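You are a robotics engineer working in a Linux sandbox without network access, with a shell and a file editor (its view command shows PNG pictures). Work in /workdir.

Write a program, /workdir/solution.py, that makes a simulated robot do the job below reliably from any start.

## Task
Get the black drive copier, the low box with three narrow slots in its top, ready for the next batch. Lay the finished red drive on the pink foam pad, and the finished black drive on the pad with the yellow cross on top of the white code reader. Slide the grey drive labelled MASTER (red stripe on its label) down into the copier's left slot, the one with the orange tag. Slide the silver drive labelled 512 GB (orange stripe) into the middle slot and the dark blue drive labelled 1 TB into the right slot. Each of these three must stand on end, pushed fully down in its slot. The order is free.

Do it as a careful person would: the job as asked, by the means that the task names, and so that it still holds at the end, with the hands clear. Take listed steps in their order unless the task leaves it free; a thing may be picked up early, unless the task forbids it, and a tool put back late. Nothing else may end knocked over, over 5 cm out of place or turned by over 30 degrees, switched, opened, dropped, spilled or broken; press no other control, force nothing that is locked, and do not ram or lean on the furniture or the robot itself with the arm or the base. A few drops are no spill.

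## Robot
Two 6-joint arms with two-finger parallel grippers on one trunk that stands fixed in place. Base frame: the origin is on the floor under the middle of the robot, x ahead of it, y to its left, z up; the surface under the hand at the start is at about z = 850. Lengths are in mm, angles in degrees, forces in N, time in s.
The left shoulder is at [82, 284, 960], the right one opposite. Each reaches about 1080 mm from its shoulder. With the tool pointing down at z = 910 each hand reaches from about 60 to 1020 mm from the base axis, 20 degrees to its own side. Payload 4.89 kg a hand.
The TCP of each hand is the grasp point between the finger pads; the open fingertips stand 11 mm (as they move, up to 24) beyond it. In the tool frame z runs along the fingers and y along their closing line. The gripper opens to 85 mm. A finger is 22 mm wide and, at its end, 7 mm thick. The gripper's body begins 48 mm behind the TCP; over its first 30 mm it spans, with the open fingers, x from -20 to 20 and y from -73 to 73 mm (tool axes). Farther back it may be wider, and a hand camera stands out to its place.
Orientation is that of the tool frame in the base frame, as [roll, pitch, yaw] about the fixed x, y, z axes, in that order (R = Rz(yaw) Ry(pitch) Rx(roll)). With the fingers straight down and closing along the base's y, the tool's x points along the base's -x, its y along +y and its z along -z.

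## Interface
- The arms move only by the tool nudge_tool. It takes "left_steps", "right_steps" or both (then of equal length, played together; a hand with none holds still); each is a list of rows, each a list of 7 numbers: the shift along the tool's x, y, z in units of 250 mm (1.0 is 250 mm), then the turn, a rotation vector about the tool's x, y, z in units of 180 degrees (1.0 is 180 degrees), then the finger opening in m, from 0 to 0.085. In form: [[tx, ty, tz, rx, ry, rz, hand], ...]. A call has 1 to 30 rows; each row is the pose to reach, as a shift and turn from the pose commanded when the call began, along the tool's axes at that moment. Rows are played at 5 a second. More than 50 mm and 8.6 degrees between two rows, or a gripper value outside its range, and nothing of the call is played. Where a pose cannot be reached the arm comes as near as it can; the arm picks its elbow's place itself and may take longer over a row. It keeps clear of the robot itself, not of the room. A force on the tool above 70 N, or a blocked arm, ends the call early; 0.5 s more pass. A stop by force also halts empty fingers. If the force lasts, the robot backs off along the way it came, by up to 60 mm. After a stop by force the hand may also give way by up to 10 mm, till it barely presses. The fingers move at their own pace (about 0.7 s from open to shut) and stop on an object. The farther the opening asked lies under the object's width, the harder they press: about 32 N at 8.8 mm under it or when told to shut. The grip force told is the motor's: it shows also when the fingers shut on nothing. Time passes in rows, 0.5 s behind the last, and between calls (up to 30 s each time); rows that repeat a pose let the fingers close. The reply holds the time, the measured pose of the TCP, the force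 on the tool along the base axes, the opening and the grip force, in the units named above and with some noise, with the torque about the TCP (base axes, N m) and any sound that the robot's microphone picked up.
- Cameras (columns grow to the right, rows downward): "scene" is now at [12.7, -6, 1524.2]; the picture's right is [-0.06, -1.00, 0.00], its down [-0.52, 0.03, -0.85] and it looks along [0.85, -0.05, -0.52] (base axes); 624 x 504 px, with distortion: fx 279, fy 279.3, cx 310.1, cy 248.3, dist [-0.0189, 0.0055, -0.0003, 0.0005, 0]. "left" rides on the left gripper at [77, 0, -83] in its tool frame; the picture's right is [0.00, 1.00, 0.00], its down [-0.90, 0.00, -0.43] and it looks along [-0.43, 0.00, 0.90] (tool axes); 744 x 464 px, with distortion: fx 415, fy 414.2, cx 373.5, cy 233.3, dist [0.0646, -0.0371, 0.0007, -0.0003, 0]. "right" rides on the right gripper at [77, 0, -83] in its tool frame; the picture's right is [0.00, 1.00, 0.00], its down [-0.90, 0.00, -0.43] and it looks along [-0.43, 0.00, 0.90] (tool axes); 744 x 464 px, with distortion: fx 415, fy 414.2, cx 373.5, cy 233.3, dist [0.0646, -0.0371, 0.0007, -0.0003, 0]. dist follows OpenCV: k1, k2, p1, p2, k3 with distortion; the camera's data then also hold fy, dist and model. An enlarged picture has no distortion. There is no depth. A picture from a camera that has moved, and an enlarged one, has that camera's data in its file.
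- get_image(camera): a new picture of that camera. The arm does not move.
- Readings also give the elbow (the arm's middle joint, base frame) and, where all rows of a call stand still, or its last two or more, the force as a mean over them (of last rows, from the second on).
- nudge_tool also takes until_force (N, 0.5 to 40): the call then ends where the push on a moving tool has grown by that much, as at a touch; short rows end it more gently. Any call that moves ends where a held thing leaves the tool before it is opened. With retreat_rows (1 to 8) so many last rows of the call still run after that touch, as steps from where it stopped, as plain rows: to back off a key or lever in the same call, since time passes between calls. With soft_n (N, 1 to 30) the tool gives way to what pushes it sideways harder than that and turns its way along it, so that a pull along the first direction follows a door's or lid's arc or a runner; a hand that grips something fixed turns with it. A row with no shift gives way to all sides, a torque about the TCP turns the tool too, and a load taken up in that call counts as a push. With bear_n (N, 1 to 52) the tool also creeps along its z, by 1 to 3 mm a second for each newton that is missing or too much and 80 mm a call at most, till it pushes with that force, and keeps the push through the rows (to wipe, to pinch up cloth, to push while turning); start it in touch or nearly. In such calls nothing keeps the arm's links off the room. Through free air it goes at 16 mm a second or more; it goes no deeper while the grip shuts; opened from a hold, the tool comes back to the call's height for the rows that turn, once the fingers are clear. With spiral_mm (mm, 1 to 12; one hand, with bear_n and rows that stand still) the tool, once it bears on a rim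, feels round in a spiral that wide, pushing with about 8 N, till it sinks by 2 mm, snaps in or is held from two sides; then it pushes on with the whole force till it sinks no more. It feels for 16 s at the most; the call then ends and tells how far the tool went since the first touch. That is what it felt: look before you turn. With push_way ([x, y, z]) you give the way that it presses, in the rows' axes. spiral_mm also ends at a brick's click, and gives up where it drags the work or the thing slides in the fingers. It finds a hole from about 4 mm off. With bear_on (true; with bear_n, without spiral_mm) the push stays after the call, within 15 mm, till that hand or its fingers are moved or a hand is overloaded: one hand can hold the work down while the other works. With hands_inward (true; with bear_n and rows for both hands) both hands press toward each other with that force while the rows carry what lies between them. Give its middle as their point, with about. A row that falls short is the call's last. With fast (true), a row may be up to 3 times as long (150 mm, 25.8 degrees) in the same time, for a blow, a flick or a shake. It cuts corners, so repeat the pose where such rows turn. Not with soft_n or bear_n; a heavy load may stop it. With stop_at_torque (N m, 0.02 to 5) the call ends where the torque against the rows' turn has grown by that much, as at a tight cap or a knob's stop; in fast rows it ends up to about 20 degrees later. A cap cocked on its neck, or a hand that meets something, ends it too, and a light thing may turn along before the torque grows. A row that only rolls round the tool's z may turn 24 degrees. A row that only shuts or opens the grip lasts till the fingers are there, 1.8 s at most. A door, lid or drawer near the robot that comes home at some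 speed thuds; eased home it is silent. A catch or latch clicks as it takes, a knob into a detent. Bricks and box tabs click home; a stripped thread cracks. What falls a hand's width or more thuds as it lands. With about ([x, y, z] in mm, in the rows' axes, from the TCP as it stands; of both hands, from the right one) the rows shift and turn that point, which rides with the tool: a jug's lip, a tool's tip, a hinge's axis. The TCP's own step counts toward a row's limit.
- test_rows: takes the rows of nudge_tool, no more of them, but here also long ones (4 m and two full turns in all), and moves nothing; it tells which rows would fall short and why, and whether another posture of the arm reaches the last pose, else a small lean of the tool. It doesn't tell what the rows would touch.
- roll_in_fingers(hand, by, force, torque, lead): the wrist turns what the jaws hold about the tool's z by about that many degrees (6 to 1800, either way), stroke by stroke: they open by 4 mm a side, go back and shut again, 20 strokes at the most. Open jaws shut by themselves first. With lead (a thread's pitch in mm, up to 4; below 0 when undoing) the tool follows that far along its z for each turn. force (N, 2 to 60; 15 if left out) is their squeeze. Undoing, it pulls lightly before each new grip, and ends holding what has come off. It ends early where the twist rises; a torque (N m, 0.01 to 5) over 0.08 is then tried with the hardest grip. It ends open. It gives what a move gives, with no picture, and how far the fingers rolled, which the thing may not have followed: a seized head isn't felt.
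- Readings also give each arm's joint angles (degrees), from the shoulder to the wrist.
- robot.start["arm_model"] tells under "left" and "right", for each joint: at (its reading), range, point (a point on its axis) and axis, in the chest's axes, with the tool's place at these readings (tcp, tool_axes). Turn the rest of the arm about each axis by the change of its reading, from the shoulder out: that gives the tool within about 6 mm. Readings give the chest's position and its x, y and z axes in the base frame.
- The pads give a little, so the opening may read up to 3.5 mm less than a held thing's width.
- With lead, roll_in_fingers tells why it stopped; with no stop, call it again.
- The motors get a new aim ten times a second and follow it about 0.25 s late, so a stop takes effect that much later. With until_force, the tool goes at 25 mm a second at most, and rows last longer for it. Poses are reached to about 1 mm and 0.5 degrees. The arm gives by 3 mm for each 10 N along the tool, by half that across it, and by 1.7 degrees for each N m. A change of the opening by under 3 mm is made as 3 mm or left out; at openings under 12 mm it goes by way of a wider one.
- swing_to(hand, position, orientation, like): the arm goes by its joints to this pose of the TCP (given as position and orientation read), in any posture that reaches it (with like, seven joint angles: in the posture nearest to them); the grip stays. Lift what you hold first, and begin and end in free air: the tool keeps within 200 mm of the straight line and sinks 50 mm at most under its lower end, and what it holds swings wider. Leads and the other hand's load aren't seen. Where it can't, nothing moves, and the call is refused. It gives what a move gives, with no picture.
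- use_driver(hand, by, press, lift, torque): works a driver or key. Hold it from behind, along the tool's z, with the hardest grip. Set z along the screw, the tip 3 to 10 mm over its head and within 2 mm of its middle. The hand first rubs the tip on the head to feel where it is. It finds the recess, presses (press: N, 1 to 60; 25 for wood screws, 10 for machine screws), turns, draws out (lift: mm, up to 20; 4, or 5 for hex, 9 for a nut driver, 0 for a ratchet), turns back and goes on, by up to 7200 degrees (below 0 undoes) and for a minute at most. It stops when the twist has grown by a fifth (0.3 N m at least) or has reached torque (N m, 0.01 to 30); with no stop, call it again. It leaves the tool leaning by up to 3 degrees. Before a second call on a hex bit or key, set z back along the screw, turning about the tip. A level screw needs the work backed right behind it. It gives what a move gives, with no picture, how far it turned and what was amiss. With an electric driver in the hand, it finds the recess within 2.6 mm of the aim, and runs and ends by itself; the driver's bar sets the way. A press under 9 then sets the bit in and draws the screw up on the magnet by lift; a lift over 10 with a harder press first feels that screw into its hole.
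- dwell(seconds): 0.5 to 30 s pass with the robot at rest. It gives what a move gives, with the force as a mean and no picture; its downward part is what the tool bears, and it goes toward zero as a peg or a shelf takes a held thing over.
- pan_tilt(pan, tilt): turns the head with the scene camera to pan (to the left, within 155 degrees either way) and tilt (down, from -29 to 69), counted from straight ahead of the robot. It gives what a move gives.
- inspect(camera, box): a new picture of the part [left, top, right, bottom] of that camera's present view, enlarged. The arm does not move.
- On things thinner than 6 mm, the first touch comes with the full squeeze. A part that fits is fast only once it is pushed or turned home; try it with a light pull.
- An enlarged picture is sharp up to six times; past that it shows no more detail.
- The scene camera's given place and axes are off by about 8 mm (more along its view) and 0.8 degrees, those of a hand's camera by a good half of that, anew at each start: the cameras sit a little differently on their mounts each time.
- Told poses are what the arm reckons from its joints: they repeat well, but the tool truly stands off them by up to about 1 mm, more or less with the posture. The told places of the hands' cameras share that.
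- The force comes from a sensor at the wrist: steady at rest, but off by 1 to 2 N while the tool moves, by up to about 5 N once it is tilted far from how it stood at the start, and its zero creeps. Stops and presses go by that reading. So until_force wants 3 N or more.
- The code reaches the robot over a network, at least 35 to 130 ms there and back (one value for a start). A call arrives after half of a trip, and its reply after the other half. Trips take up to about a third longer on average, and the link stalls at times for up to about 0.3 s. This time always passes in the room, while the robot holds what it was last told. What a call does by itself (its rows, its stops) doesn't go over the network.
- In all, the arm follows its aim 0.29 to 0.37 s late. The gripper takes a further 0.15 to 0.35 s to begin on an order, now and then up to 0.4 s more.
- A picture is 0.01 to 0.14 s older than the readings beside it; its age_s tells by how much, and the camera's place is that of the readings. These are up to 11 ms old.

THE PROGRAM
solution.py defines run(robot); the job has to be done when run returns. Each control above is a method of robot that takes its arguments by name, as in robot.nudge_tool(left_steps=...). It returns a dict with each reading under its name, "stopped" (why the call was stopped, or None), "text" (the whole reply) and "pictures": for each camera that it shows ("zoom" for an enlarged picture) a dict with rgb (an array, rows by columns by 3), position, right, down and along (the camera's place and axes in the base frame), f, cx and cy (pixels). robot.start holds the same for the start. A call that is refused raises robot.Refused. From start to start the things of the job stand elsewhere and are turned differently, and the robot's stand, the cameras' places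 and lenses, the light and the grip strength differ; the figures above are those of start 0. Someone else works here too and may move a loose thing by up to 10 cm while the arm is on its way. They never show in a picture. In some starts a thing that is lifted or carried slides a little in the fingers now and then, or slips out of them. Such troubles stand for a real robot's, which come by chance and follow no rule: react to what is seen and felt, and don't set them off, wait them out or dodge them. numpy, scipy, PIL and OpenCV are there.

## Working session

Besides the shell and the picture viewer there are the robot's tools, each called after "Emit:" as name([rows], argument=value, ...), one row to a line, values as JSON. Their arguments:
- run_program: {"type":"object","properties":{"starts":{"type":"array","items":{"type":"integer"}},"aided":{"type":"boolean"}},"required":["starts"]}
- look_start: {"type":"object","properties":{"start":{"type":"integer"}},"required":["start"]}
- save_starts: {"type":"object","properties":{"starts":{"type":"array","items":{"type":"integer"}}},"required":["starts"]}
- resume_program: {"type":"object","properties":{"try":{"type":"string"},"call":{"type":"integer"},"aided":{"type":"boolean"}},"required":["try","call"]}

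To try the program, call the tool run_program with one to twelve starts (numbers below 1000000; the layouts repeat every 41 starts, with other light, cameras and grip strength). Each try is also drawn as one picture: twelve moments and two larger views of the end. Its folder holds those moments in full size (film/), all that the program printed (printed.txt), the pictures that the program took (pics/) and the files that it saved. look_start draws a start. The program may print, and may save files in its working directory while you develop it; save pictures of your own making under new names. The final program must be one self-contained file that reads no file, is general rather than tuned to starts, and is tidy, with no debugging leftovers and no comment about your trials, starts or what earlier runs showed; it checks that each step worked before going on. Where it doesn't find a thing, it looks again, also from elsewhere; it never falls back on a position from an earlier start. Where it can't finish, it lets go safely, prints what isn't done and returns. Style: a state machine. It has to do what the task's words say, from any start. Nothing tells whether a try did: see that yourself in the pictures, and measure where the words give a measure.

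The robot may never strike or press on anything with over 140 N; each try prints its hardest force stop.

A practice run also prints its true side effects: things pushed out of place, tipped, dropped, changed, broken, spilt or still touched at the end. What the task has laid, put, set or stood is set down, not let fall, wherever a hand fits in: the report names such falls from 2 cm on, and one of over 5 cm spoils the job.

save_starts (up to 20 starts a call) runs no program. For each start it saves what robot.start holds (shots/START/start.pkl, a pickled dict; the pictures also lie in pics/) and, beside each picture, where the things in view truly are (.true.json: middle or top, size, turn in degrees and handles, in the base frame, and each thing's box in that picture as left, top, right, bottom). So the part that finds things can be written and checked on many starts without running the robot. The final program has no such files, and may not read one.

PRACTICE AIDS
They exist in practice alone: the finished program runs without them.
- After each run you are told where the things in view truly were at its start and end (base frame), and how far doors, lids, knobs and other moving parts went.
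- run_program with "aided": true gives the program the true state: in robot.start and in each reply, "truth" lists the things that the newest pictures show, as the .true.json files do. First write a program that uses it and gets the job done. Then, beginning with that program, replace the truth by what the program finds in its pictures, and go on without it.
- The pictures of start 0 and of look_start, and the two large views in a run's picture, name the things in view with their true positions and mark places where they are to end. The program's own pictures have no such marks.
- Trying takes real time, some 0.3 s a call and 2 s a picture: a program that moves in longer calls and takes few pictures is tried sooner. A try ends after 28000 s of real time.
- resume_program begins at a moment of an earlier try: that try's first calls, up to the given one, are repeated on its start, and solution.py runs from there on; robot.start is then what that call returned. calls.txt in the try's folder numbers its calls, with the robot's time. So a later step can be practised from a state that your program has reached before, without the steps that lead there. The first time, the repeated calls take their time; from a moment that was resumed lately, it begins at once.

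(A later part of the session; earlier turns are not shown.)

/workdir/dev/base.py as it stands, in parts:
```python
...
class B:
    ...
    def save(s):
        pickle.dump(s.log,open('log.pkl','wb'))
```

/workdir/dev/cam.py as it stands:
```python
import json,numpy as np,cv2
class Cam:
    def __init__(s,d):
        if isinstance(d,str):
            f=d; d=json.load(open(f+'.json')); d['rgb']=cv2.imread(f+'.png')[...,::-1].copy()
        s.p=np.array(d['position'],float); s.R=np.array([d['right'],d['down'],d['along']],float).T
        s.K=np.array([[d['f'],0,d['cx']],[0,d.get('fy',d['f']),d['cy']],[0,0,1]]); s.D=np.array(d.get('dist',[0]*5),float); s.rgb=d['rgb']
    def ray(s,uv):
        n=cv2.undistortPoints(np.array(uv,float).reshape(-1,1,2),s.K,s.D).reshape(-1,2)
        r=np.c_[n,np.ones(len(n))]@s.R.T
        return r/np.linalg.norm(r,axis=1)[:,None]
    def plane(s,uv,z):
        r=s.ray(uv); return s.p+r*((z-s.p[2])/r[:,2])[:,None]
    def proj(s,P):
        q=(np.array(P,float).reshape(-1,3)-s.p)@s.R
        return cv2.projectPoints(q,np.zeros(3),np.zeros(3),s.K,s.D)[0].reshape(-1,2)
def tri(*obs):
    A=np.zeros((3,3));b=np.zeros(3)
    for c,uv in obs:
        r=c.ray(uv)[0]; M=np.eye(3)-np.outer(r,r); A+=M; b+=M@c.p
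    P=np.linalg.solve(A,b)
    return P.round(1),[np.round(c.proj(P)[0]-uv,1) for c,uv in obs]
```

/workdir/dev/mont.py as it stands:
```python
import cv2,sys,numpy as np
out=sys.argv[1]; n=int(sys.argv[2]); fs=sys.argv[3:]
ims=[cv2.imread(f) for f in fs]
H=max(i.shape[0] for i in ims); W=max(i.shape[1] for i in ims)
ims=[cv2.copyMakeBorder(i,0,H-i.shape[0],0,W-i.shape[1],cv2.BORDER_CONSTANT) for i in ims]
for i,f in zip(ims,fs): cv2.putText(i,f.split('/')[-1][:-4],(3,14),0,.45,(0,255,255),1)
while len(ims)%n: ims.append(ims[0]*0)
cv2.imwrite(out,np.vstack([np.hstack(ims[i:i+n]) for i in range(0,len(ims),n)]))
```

```bash
cd /workdir; python3 - <<'E'
import re
for l in open('runs/004_start0/printed.txt'):
    if l.startswith('[{'):
        print('   ',[(t['centre'],t['yaw'],t['tilt']) for t in eval(l) if 'centre' in t and t['centre'][0] not in (863,611,669)])
    elif l.startswith('move'): print(re.sub(r' J \[.*?\]','',l.strip())[5:])
    elif l.startswith('[') or not re.match('left|right|chest|head|time',l): print(l.strip())
E
cd runs/004_start0/pics; ls *.png | tr '\n' ' '; python3 /workdir/dev/mont.py /workdir/view/a.png 2 $(ls *right.png | grep -v ^000) ;  python3 /workdir/dev/mont.py /workdir/view/b.png 2 $(ls *left.png | grep -v ^000| sed -n '7,9p;11p')
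```

```text
right [ 380 -420 1200] err [-0.7  0.   0.1] [ 0.2 -0.2  0. ] None F [0.1, 0.0, 0.3] g 85.1 0.1 t 2.2 [] 1.9
left [ 649.  190. 1025.] err [ 0.5 -0.6  0.5] [ 0.1  0.1 -0. ] None F [-0.2, -0.3, 0.6] g 85.1 0.0 t 5.4 [] 1.6
left [ 663.8  166.  1022.7] err [-0.2  0.4 -0.5] [-0.22 -0.01  0.02] None F [0.4, 0.3, 0.2] g 85.1 0.2 t 7.9 [] 1.8
left [ 592.6  190.  1014.7] err [-0.3  0.3  0.1] [ 0.09 -0.2  -0.07] None F [-0.5, 0.7, 0.6] g 85.1 0.1 t 10.6 [] 2.2
left [ 663.8  214.  1022.7] err [ 0.2 -0.5 -0.4] [ 0.   0.  -0.1] None F [-0.3, -0.2, 0.7] g 85.1 0.1 t 13.3 [] 2.1
left [755.3 190.  987.1] err [-26.2   5.1   8.9] [ 2.79 -5.43 11.36] stopped in row 9 (left hand): the arm was blocked (forearm on something outside); the commanded pose is now the measured one F [0.7, -1.7, 0.9] g 85.1 0.0 t 16.6 [] 2.8
left [450 150 900] err [-0.6  0.4 -0.3] [-0.  -0.1 -0.1] None F [0.2, -0.1, 0.7] g 85.1 0.0 t 19.2 [] 1.9
left [450 150 900] err [ 1.   0.4 -0.1] [-0.   0.  -0.1] None F [-0.1, 0.0, 0.7] g 85.1 0.1 t 20.1 [] 0.7
left [450 150 900] err [ 0.  -0.6 -0.2] [-0.   0.  -0.1] None F [-0.2, 0.0, 1.1] g 85.1 0.0 t 21.1 [] 0.8
left [450 150 900] err [-0.2  0.1 -0.3] [0.  0.  0.4] None F [0.0, 0.2, 0.7] g 85.1 0.1 t 22.1 [] 0.8
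right [ 450 -130 1020] err [-0.1 -0.4  0.1] [-0.2   0.06 -0.22] None F [-0.3, -0.4, 0.9] g 85.1 0.2 t 25.5 [] 3.0
left [450 150 900] err [-0.1 -0.2  0.2] [ 0.   0.1 -0.1] None F [0.3, 0.5, 0.4] g 85.1 0.0 t 28.8 [] 2.7
right [ 520 -160 1040] err [0.4 1.  0.1] [ 0.14 -0.16  0.51] None F [0.4, 1.1, -1.1] g 85.1 0.1 t 33.2 [] 3.7
right [ 520 -160 1060] err [-0.3 -0.5 -3.8] [1.77 1.62 0.03] None F [0.8, 1.4, -1.1] g 85.1 0.1 t 34.7 [] 1.2
right [ 380 -420 1200] err [-0.3  1.   0.7] [ 0.3  0.1 -0. ] None F [-0.1, -0.3, -0.2] g 85.1 0.0 t 37.8 [] 2.7
left [450 150 875] err [-0.1  0.2 -0.3] [-0.   0.1  0.1] None F [0.5, -0.1, 0.4] g 85.1 0.0 t 40.9 [] 2.7
left [450 150 855] err [-0.1  0.3  5.7] [-0.   0.1  0.2] stopped in row 10 (left hand): the force on the tool changed by as much as was asked; the commanded pose now lies on the row's line, as far along as the tool got F [0.0, 0.5, 1.4] g 85.1 0.2 t 43.5 [] 2.7
[449.9, 150.2, 860.7] [0.2, 0.1, 0.7]
left [450 150 875] err [-0.2  0.  -0.1] [ 0.   0.1 -0.3] None F [0.0, 0.1, 0.7] g 78.4 0.0 t 46.2 [] 1.4
left [450 150 855] err [ 0.9 -0.1  8.2] [ 0.   0.1 -0.3] stopped in row 9 (left hand): the force on the tool changed by as much as was asked; the commanded pose now lies on the row's line, as far along as the tool got F [0.4, -0.4, 1.3] g 78.4 0.4 t 48.7 [] 2.6
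[450.8, 149.8, 863.2] [0.4, 0.0, 0.9]
left [450 150 875] err [-0.7 -0.1 -0.1] [ 0.  -0.4  0.3] None F [0.0, -0.2, 0.5] g 70.4 0.1 t 51.4 [] 1.4
left [450 150 855] err [ 0.   0.  10.9] [ 0.  -0.1  0.3] stopped in row 7 (left hand): the force on the tool changed by as much as was asked; the commanded pose now lies on the row's line, as far along as the tool got F [0.3, 0.4, 1.3] g 70.4 0.2 t 53.4 [] 2.0
[449.9, 149.9, 865.9] [0.3, 0.3, 1.1]
left [450 150 900] err [-0.5  0.2  0. ] [-0.  -0.1 -0.2] None F [-0.1, -0.1, 0.6] g 70.4 0.1 t 55.5 [] 0.9
left [450 150 880] err [0.7 0.  0.2] [0.07 0.3  0.23] None F [0.5, -1.9, 1.4] g 70.4 0.1 t 57.5 [] 1.7
left [450 150 855] err [ 0.5  0.  14.2] [-0.   0.3  0.2] stopped in row 8 (left hand): the force on the tool changed by as much as was asked; the commanded pose now lies on the row's line, as far along as the tool got F [0.6, -2.8, 3.1] g 70.4 0.0 t 59.7 [] 2.3
stops so far: 1
stopped in row 8 (left hand): the force on the tool changed by as much as was asked; the commanded pose now lies on the row's line, as far along as the tool got
left [450 150 900] err [-0.5  0.1  0. ] [-0.  -0.2 -0.3] None F [0.2, -2.7, 1.2] g 80.3 0.0 t 61.4 [] 1.4
left [627  83 940] err [ 0.3 -0.4  0.9] [ 0.  -0.   0.1] None F [-0.2, 0.1, 0.8] g 80.3 0.1 t 63.5 [] 1.9
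    [([627.0, 83.0, 855.0], 151.0, 0)]
left [627  83 890] err [-0.7  0.  -0.8] [ 0.  -0.   0.1] None F [-0.1, 0.0, 0.8] g 80.3 0.1 t 64.8 [] 1.1
left [627  83 869] err [ 0.7 -0.2  0.1] [-0.05 -0.09  0.1 ] None F [0.1, 0.2, 1.4] g 80.3 0.0 t 66.6 [] 1.5
left [627  83 869] err [-0.3 -0.3  0.4] [-0.05 -0.09 -0.4 ] None F [0.4, 0.0, 1.1] g 70.1 31.7 t 68.2 [] 1.8
left [627  83 890] err [ 0.1  0.8 -0.3] [-0.   0.   0.1] None F [-0.2, 0.5, 0.2] g 70.1 31.4 t 69.2 [] 1.3
    [([628.0, 84.0, 875.0], 152.0, 0)]
left [470 150 890] err [-0.1 -0.4  0. ] [ 0.   0.1 -0.1] None F [0.3, -0.2, 0.0] g 70.1 32.2 t 70.9 [] 2.0
left [470 150 860] err [ 0.3 -0.2  9.2] [ 0.1 -0.  -0.2] stopped in row 10 (left hand): the force on the tool changed by as much as was asked; the commanded pose now lies on the row's line, as far along as the tool got F [0.3, 0.0, 1.0] g 70.1 31.7 t 73.5 [] 3.3
left [470.3 149.8 869.2] err [0. 0. 0.] [ 0.   0.1 -0. ] None F [-0.1, 0.2, 0.7] g 81.9 0.0 t 74.9 [] 1.3
left [470 150 910] err [-0.6  0.  -0.1] [-0.  -0.   0.3] None F [-0.2, 0.4, 0.2] g 81.9 0.1 t 75.9 [] 1.1
left [500 150 910] err [0.2 0.  0.7] [ 0.07 -0.3   0.13] None F [0.2, -2.4, 1.1] g 81.9 0.1 t 77.9 [] 1.7
    [([471.0, 150.0, 855.0], -180.0, 0)]
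left [500 150 871] err [0.  0.2 0.1] [ 0.07 -0.1   0.13] None F [0.3, -3.2, 1.0] g 81.9 0.0 t 80.4 [] 2.2
left [500.  150.2 871.1] err [0.2 0.  0.1] [ 0.   0.4 -0.4] None F [0.6, -2.4, 1.2] g 70.1 32.3 t 81.8 [] 1.7
left [500 150 900] err [-0.1  0.1 -0.7] [ 0.07 -0.2   0.33] None F [0.1, -2.1, 0.6] g 70.1 31.9 t 82.8 [] 1.2
    [([470.0, 150.0, 883.0], -179.0, 1)]
left [500 150 960] err [-1.1  0.2  0.3] [-0.2  0.1 -0.1] None F [-0.1, -0.2, -0.4] g 70.1 31.4 t 84.8 [] 2.6
left [ 550  150 1040] err [ 1.   0.2 -0.1] [-0.14 -0.    0.16] None F [-0.9, 3.1, 0.4] g 70.1 31.9 t 86.8 [] 2.6
    [([569.0, 150.0, 1006.0], -7.0, 92)]
left [ 863  183 1040] err [-0.2 -1.8 -0.1] [-0.  -0.1 -0.2] None F [-0.7, 2.3, 0.3] g 70.1 31.2 t 89.1 [] 2.9
    [([881.0, 181.0, 1006.0], -3.0, 92)]
left [ 863  183 1040] err [ 0.6  0.3 -0.4] [-0.  -0.1 -0.2] None F [-0.9, 2.4, -0.1] g 70.1 31.6 t 90.2 [] 1.2
left [863 183 960] err [-0.4  0.  53.7] [ 0.07 -0.3  -0.23] stopped in row 10 (left hand): the force on the tool changed by as much as was asked; the commanded pose now lies on the row's line, as far along as the tool got F [-0.3, 2.0, 1.9] g 70.1 31.8 t 92.8 [] 3.4
stops so far: 1
stopped in row 10 (left hand): the force on the tool changed by as much as was asked; the commanded pose now lies on the row's line, as far along as the tool got
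    [([881.0, 184.0, 980.0], 0.0, 92)]
left [ 862.6  183.  1013.7] err [0.  0.1 0.1] [0.  0.4 0.3] None F [-0.3, 2.3, 1.3] g 84.8 0.0 t 94.3 [] 1.6
left [ 810  183 1030] err [ 0.7 -0.1 -0.6] [0. 0. 0.] None F [-0.4, 2.6, 0.2] g 84.8 0.0 t 95.4 [] 1.3
    [([883.0, 184.0, 980.0], -180.0, 89)]
left [ 810  130 1130] err [-0.4  0.7  0.1] [ 0.1 -0.1  0.1] None F [-0.2, -0.1, 0.7] g 84.8 0.2 t 97.7 [] 2.5
    [([882.0, 184.0, 980.0], -180.0, 90)]
000_left.png 000_right.png 000_scene.png 005_left.png 007_left.png 010_left.png 012_left.png 015_left.png 022_right.png 025_right.png 027_right.png 030_right.png 051_left.png 057_left.png 064_left.png 069_left.png 073_left.png 075_left.png 079_left.png 082_left.png 084_left.png 
```

View /workdir/view/a.png

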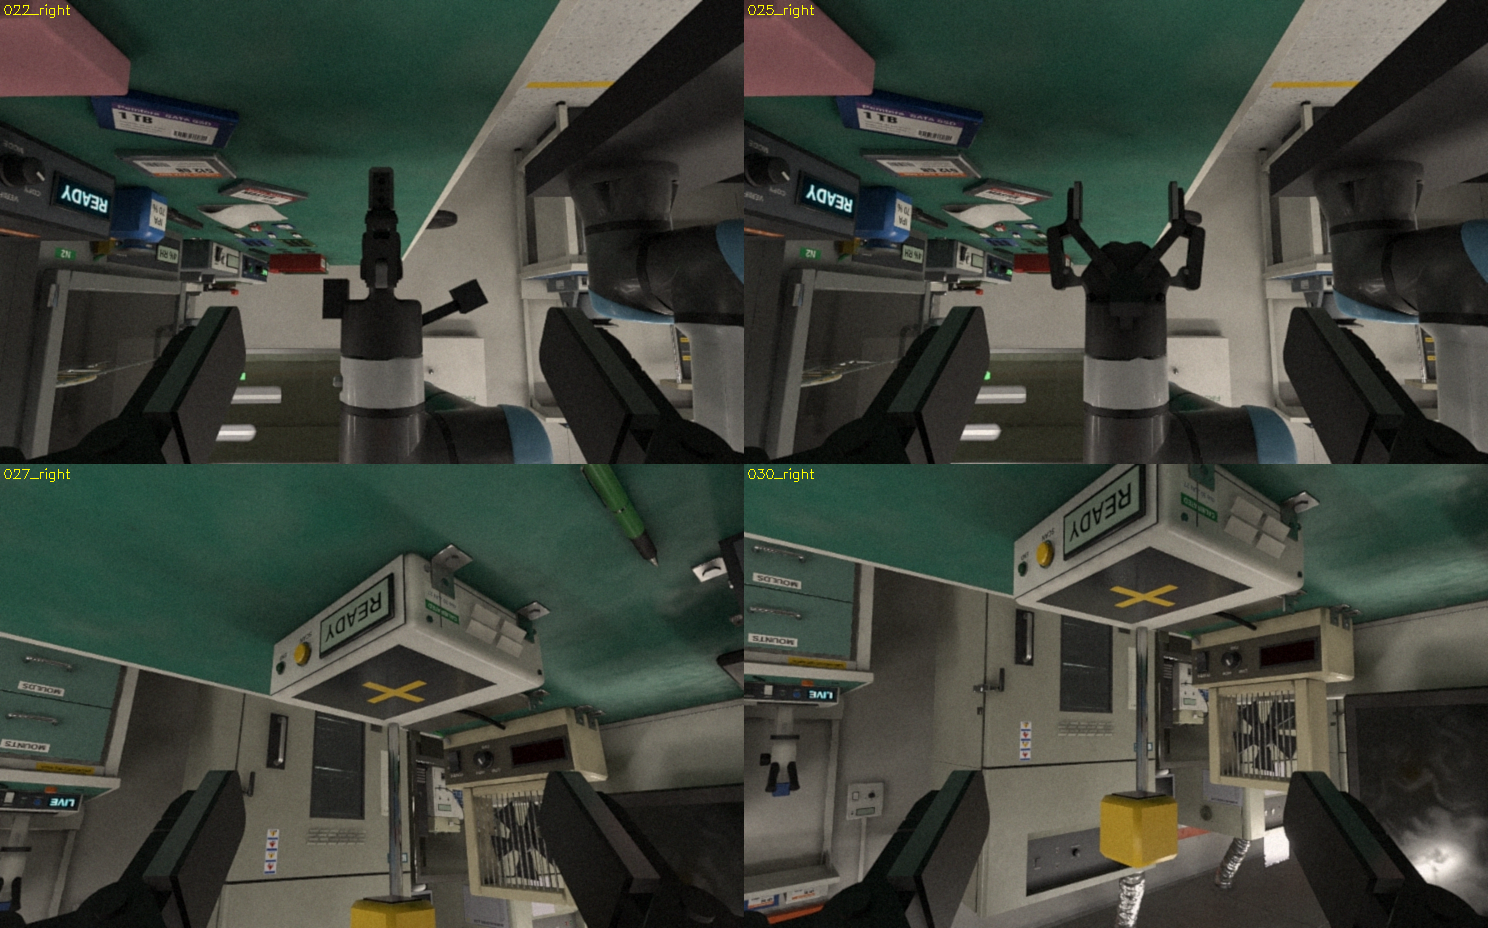

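View /workdir/view/b.png

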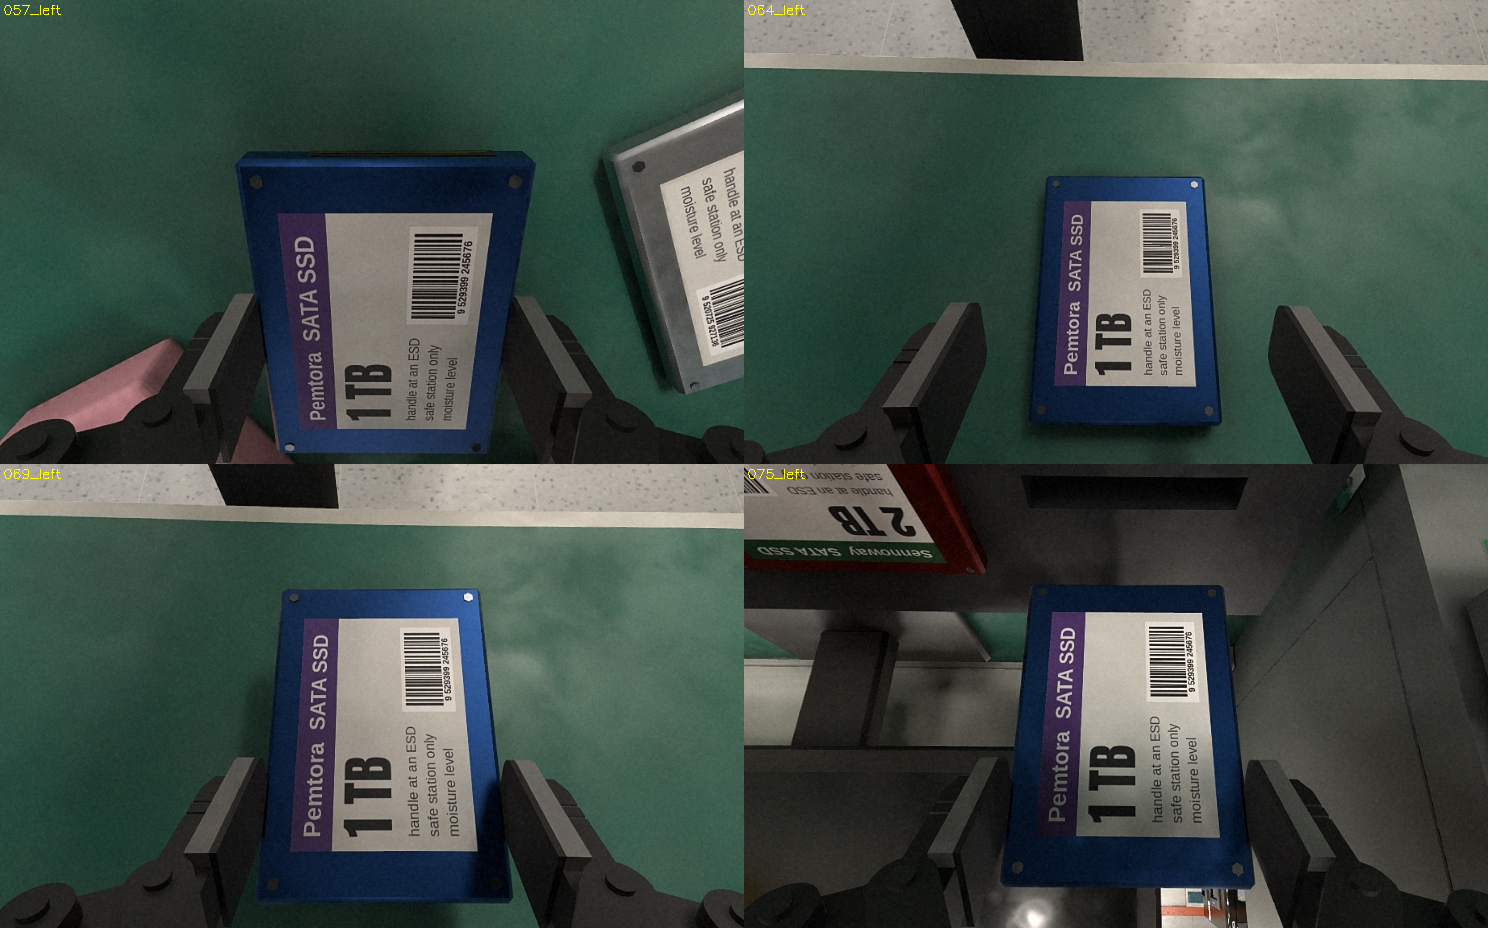

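```bash
cd /workdir; cat > dev/cal0.py <<'E'
import sys,pickle,time; sys.path.insert(0,'dev')
from cam import *
from scipy.spatial.transform import Rotation as Rot
from scipy.optimize import least_squares
import itertools
def cal(cams):
    sift=cv2.SIFT_create(1200,contrastThreshold=0.02)
    F=[sift.detectAndCompute(cv2.cvtColor(c.rgb,cv2.COLOR_RGB2GRAY),None) for c in cams]
    bf=cv2.BFMatcher(); pairs=[]
    for i,j in itertools.combinations(range(len(cams)),2):
        m=[a for a,b in bf.knnMatch(F[i][1],F[j][1],k=2) if a.distance<.75*b.distance]
        if len(m)<8: continue
        a=cams[i].ray(np.array([F[i][0][x.queryIdx].pt for x in m])-.25+OFF)@cams[i].R; b=cams[j].ray(np.array([F[j][0][x.trainIdx].pt for x in m])-.25+OFF)@cams[j].R
        pairs.append((cams[i],cams[j],a,b))
    def res(x):
        dR=Rot.from_rotvec(x[:3],degrees=True).as_matrix(); out=[]
        for c,d,a,b in pairs:
            n=np.cross(a@(c.R@dR).T,b@(d.R@dR).T); n/=np.linalg.norm(n,axis=1)[:,None]
            out.append(n@(c.p+c.R@x[3:]-d.p-d.R@x[3:]))
        return np.concatenate(out+[x[:3]*.3,x[3:]*.04])
    x=np.zeros(6)
    for s in (3,1,.4): r=least_squares(res,x,loss='cauchy',f_scale=s); x=r.x
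    print([len(p[2]) for p in pairs],x.round(2),np.median(abs(r.fun)))
    return x
def fix(c,x):
    c.p=c.p+c.R@x[3:]; c.R=c.R@Rot.from_rotvec(x[:3],degrees=True).as_matrix(); return c
OFF=0
if __name__=='__main__':
    P='runs/004_start0/pics/'
    cams=[Cam(P+n+'_left') for n in('005','007','010','012','015')]
    t=time.time(); x=cal(cams); print(time.time()-t)
    cal(cams[:4]); cal(cams[1:]); cal(cams[1:4])
    Q='runs/003_start0/pics/'
    x=cal(cams+[Cam(P+'051_left')]+[Cam(Q+n+'_left') for n in('015','017','021','023','025')]+[Cam(P+'084_left')])
    xr=cal([Cam(P+'027_right'),Cam(P+'030_right'),Cam(Q+'009_right'),Cam(Q+'011_right'),Cam('shots/0/pics/000_right')])
    np.save('dev/x0.npy',np.array([x,xr]))
    L=pickle.load(open('runs/004_start0/log.pkl','rb'))
    for h,st,r in L:
        c=Cam(r['pictures'][h]); R=Rot.from_euler('xyz',st[h+'_orientation'],degrees=True).as_matrix()
        print(h,(R.T@(c.p-st[h+'_position'])).round(1),Rot.from_matrix(R.T@c.R).as_rotvec(degrees=True).round(2))
E
python3 dev/cal0.py
```

```text
[232, 235, 199, 159, 99, 188, 156, 119, 117, 135] [ 2.8090e+01 -6.0360e+01  5.8790e+01 -1.0000e-01 -3.7190e+01  2.5786e+02] 0.5791443467769996
0.8080458641052246
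[232, 235, 199, 99, 188, 119] [ 1.0840e+01 -1.6310e+01 -4.2480e+01  4.0000e-02 -3.6410e+01  2.5551e+02] 0.28106919099289884
[99, 188, 156, 119, 117, 135] [ -7.11 -21.11  59.84  -0.34 -36.39 256.58] 0.47945393776953127
[99, 188, 119] [-5.3100e+00 -5.4110e+01  5.6120e+01 -1.7000e-01 -3.6780e+01  2.5698e+02] 0.12860868161029465
[232, 235, 199, 159, 137, 252, 65, 47, 47, 77, 85, 99, 188, 156, 118, 133, 63, 52, 54, 40, 83, 119, 117, 109, 249, 62, 80, 57, 154, 69, 135, 87, 112, 74, 61, 42, 41, 86, 140, 157, 71, 50, 37, 54, 83, 116, 56, 33, 32, 58, 56, 64, 45, 42, 100, 76, 156, 66, 31, 117, 82, 31, 78, 48, 59, 51] [-0.1  -0.02 -0.64 -3.12  0.38 -0.09] 11.232686224185937
[288, 29, 131, 54, 40, 111, 51, 41, 49, 60] [ -0.21  -0.92   0.39 -17.18  19.4   34.42] 2.5079997831525853
left [ 76.5   0.7 -83.1] [-19.89 -20.16  88.41]
left [ 76.4  -0.  -82.6] [-20.03 -20.05  88.42]
left [ 76.2  -0.  -83.3] [-19.97 -19.94  88.39]
left [ 75.9   0.3 -83.3] [-19.87 -19.97  88.42]
left [ 76.    0.2 -82.7] [-20.   -19.98  88.47]
right [ 76.5  -0.1 -83.7] [-19.95 -20.    88.41]
right [ 76.4  -0.1 -83.7] [-19.98 -19.99  88.44]
right [ 76.5  -0.  -83.7] [-19.88 -20.1   88.34]
right [ 76.4  -0.  -84. ] [-19.93 -20.01  88.36]
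left [ 76.1   0.1 -82.7] [-19.99 -20.05  88.45]
left [ 76.2   0.3 -82.7] [-19.98 -20.06  88.41]
left [ 76.    0.3 -82.8] [-19.78 -19.86  88.46]
left [ 76.1   0.3 -83.1] [-19.94 -19.98  88.48]
left [ 76.3   0.4 -82.9] [-19.87 -20.08  88.37]
left [ 76.3   0.4 -82.9] [-19.85 -20.05  88.38]
left [ 76.    0.4 -83.1] [-19.87 -19.99  88.36]
left [ 75.9   0.3 -83.4] [-19.94 -19.93  88.37]
left [ 76.5   0.2 -82.8] [-19.95 -19.99  88.37]
```

```bash
cd /workdir; python3 - <<'E'
s=open('dev/cal0.py').read()
a=s.index('    def res(x):'); b=s.index('def fix')
s=s[:a]+'''    def res(x):
        dR=Rot.from_rotvec(x[:3],degrees=True).as_matrix(); out=[]
        for c,d,a,b in pairs:
            a=a@(c.R@dR).T; b=b@(d.R@dR).T; t=c.p+c.R@x[3:]-d.p-d.R@x[3:]
            na,nb=np.cross(t,a),np.cross(t,b)
            out.append(415*(na*b).sum(1)/np.sqrt((na**2).sum(1)+(nb**2).sum(1)))
        return np.concatenate(out)
    x=np.zeros(6); pr=np.diag([2,2,2,.2,.2,.2])**2
    for s in (12,8,5,3,2,1.5,1,.7,.5,.5,.5):
        r=res(x); J=np.array([(res(x+d*1e-3)-r)/1e-3 for d in np.eye(6)]).T
        w=1/(1+(r/s/2)**2)**2/s**2
        H=J.T@(J*w[:,None])+pr
        x=x-np.linalg.solve(H,J.T@(r*w)+pr@x)
    print(len(r),x.round(2),np.median(abs(r)).round(2),(abs(r)<1).sum(),np.sqrt(np.diag(np.linalg.inv(H))).round(2))
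    return x
'''+s[b:]
s=s[:s.index("    L=pickle")]
open('dev/cal0.py','w').write(s)
E
python3 dev/cal0.py
```

```text
1639 [-0.11 -0.21 -0.63 -2.19 -0.06  3.49] 0.42 975 [0.04 0.02 0.07 0.07 0.24 1.26]
0.4777865409851074
1072 [-0.08 -0.22 -0.79 -2.13  1.74 -8.19] 0.38 653 [0.04 0.04 0.11 0.09 0.68 4.42]
814 [-0.12 -0.22 -0.65 -2.23  0.11  1.61] 0.48 445 [0.05 0.03 0.09 0.07 0.3  1.52]
406 [-0.03 -0.25 -0.59 -2.19  1.06 -2.18] 0.52 222 [0.06 0.05 0.16 0.12 0.75 4.64]
6164 [-0.13 -0.03 -0.63 -3.06  0.26 -0.16] 12.85 2625 [0.01 0.01 0.01 0.05 0.06 0.05]
854 [-0.17 -0.25 -0.02 -4.29  2.39 -0.49] 1.07 425 [0.09 0.06 0.02 0.56 0.5  0.54]
```

```bash
cd /workdir; cat >> dev/cam.py <<'E'
def ortho(c,o,ex,ey,w,h,s,grid=0):
    """o centre, ex picture right, ey picture up, size w,h mm, s px/mm"""
    a=(np.arange(int(w*s))+.5)/s-w/2; b=h/2-(np.arange(int(h*s))+.5)/s
    P=np.array(o,float)+a[None,:,None]*np.array(ex,float)+b[:,None,None]*np.array(ey,float)
    uv=c.proj(P).reshape(len(b),len(a),2).astype(np.float32)
    im=cv2.remap(c.rgb,uv,None,cv2.INTER_CUBIC)[...,::-1].copy()
    if grid:
        for x in np.arange(-(w//2//grid)*grid,w/2,grid):
            u=int((x+w/2)*s); cv2.line(im,(u,0),(u,8),(0,255,255)); cv2.putText(im,str(int(x)),(u-8,20),0,.35,(0,255,255))
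            for y in np.arange(-(h//2//grid)*grid,h/2,grid):
                v=int((h/2-y)*s); cv2.circle(im,(u,v),1,(0,255,255),-1); cv2.putText(im,str(int(y)),(0,v+4),0,.35,(0,255,255))
    return im
E
python3 - <<'E'
import sys; sys.path.insert(0,'dev')
from cal0 import *
x,xr=np.load('dev/x0.npy')
P='runs/004_start0/pics/';Q='runs/003_start0/pics/'
c=fix(Cam(P+'064_left'),x)
a=ortho(c,(471,150,859.5),(-1,0,0),(0,-1,0),120,90,6,10)
c=fix(Cam(P+'022_right'),xr)
b=ortho(c,(450,150,1020),(-1,0,0),(0,0,1),360,270,2,20)
b=(255*(b/255.)**.5).astype(np.uint8)
c=fix(Cam(Q+'017_left'),x)
t=np.radians(-.4); u=np.array([np.cos(t),np.sin(t),0]); v=np.array([-u[1],u[0],0])
d=ortho(c,(863.3,73,930),-v,u,400,200,3.6,20); d=(255*(d/255.)**.7).astype(np.uint8)
cv2.imwrite('view/a.png',np.vstack([np.hstack([a,b]),d]))
r27,r30,r9,r11=[fix(Cam(n),xr) for n in (P+'027_right',P+'030_right',Q+'009_right',Q+'011_right')]
print('cross',tri((r27,(394,228)),(r9,(381,181)),(r11,(393,181)),(r30,(399,133))))
print('head near bottom corner',tri((r27,(392,443)),(r30,(394,336)),(r11,(392,365))))
print('head near top corner',tri((r30,(394,404)),(r11,(392,438))))
print('pole',r27.plane((394,258),910),r9.plane((303,230),910))
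E
```

```text
cross (array([ 691.5, -339.4,  916. ]), [array([0.2, 0.3]), array([ 0.1, -0.7]), array([-0.4,  0.5]), array([ 0.5, -0.3])])
head near bottom corner (array([ 681.4, -335.3, 1091.5]), [array([ 0.3, -0.6]), array([0.5, 0.5]), array([-0.8,  0.1])])
head near top corner (array([ 671.4, -325. , 1140.2]), [array([0.1, 0. ]), array([-0.2,  0.1])])
pole [[ 773.90559473 -428.38993197  910.        ]] [[ 776.83301864 -422.43899769  910.        ]]
```

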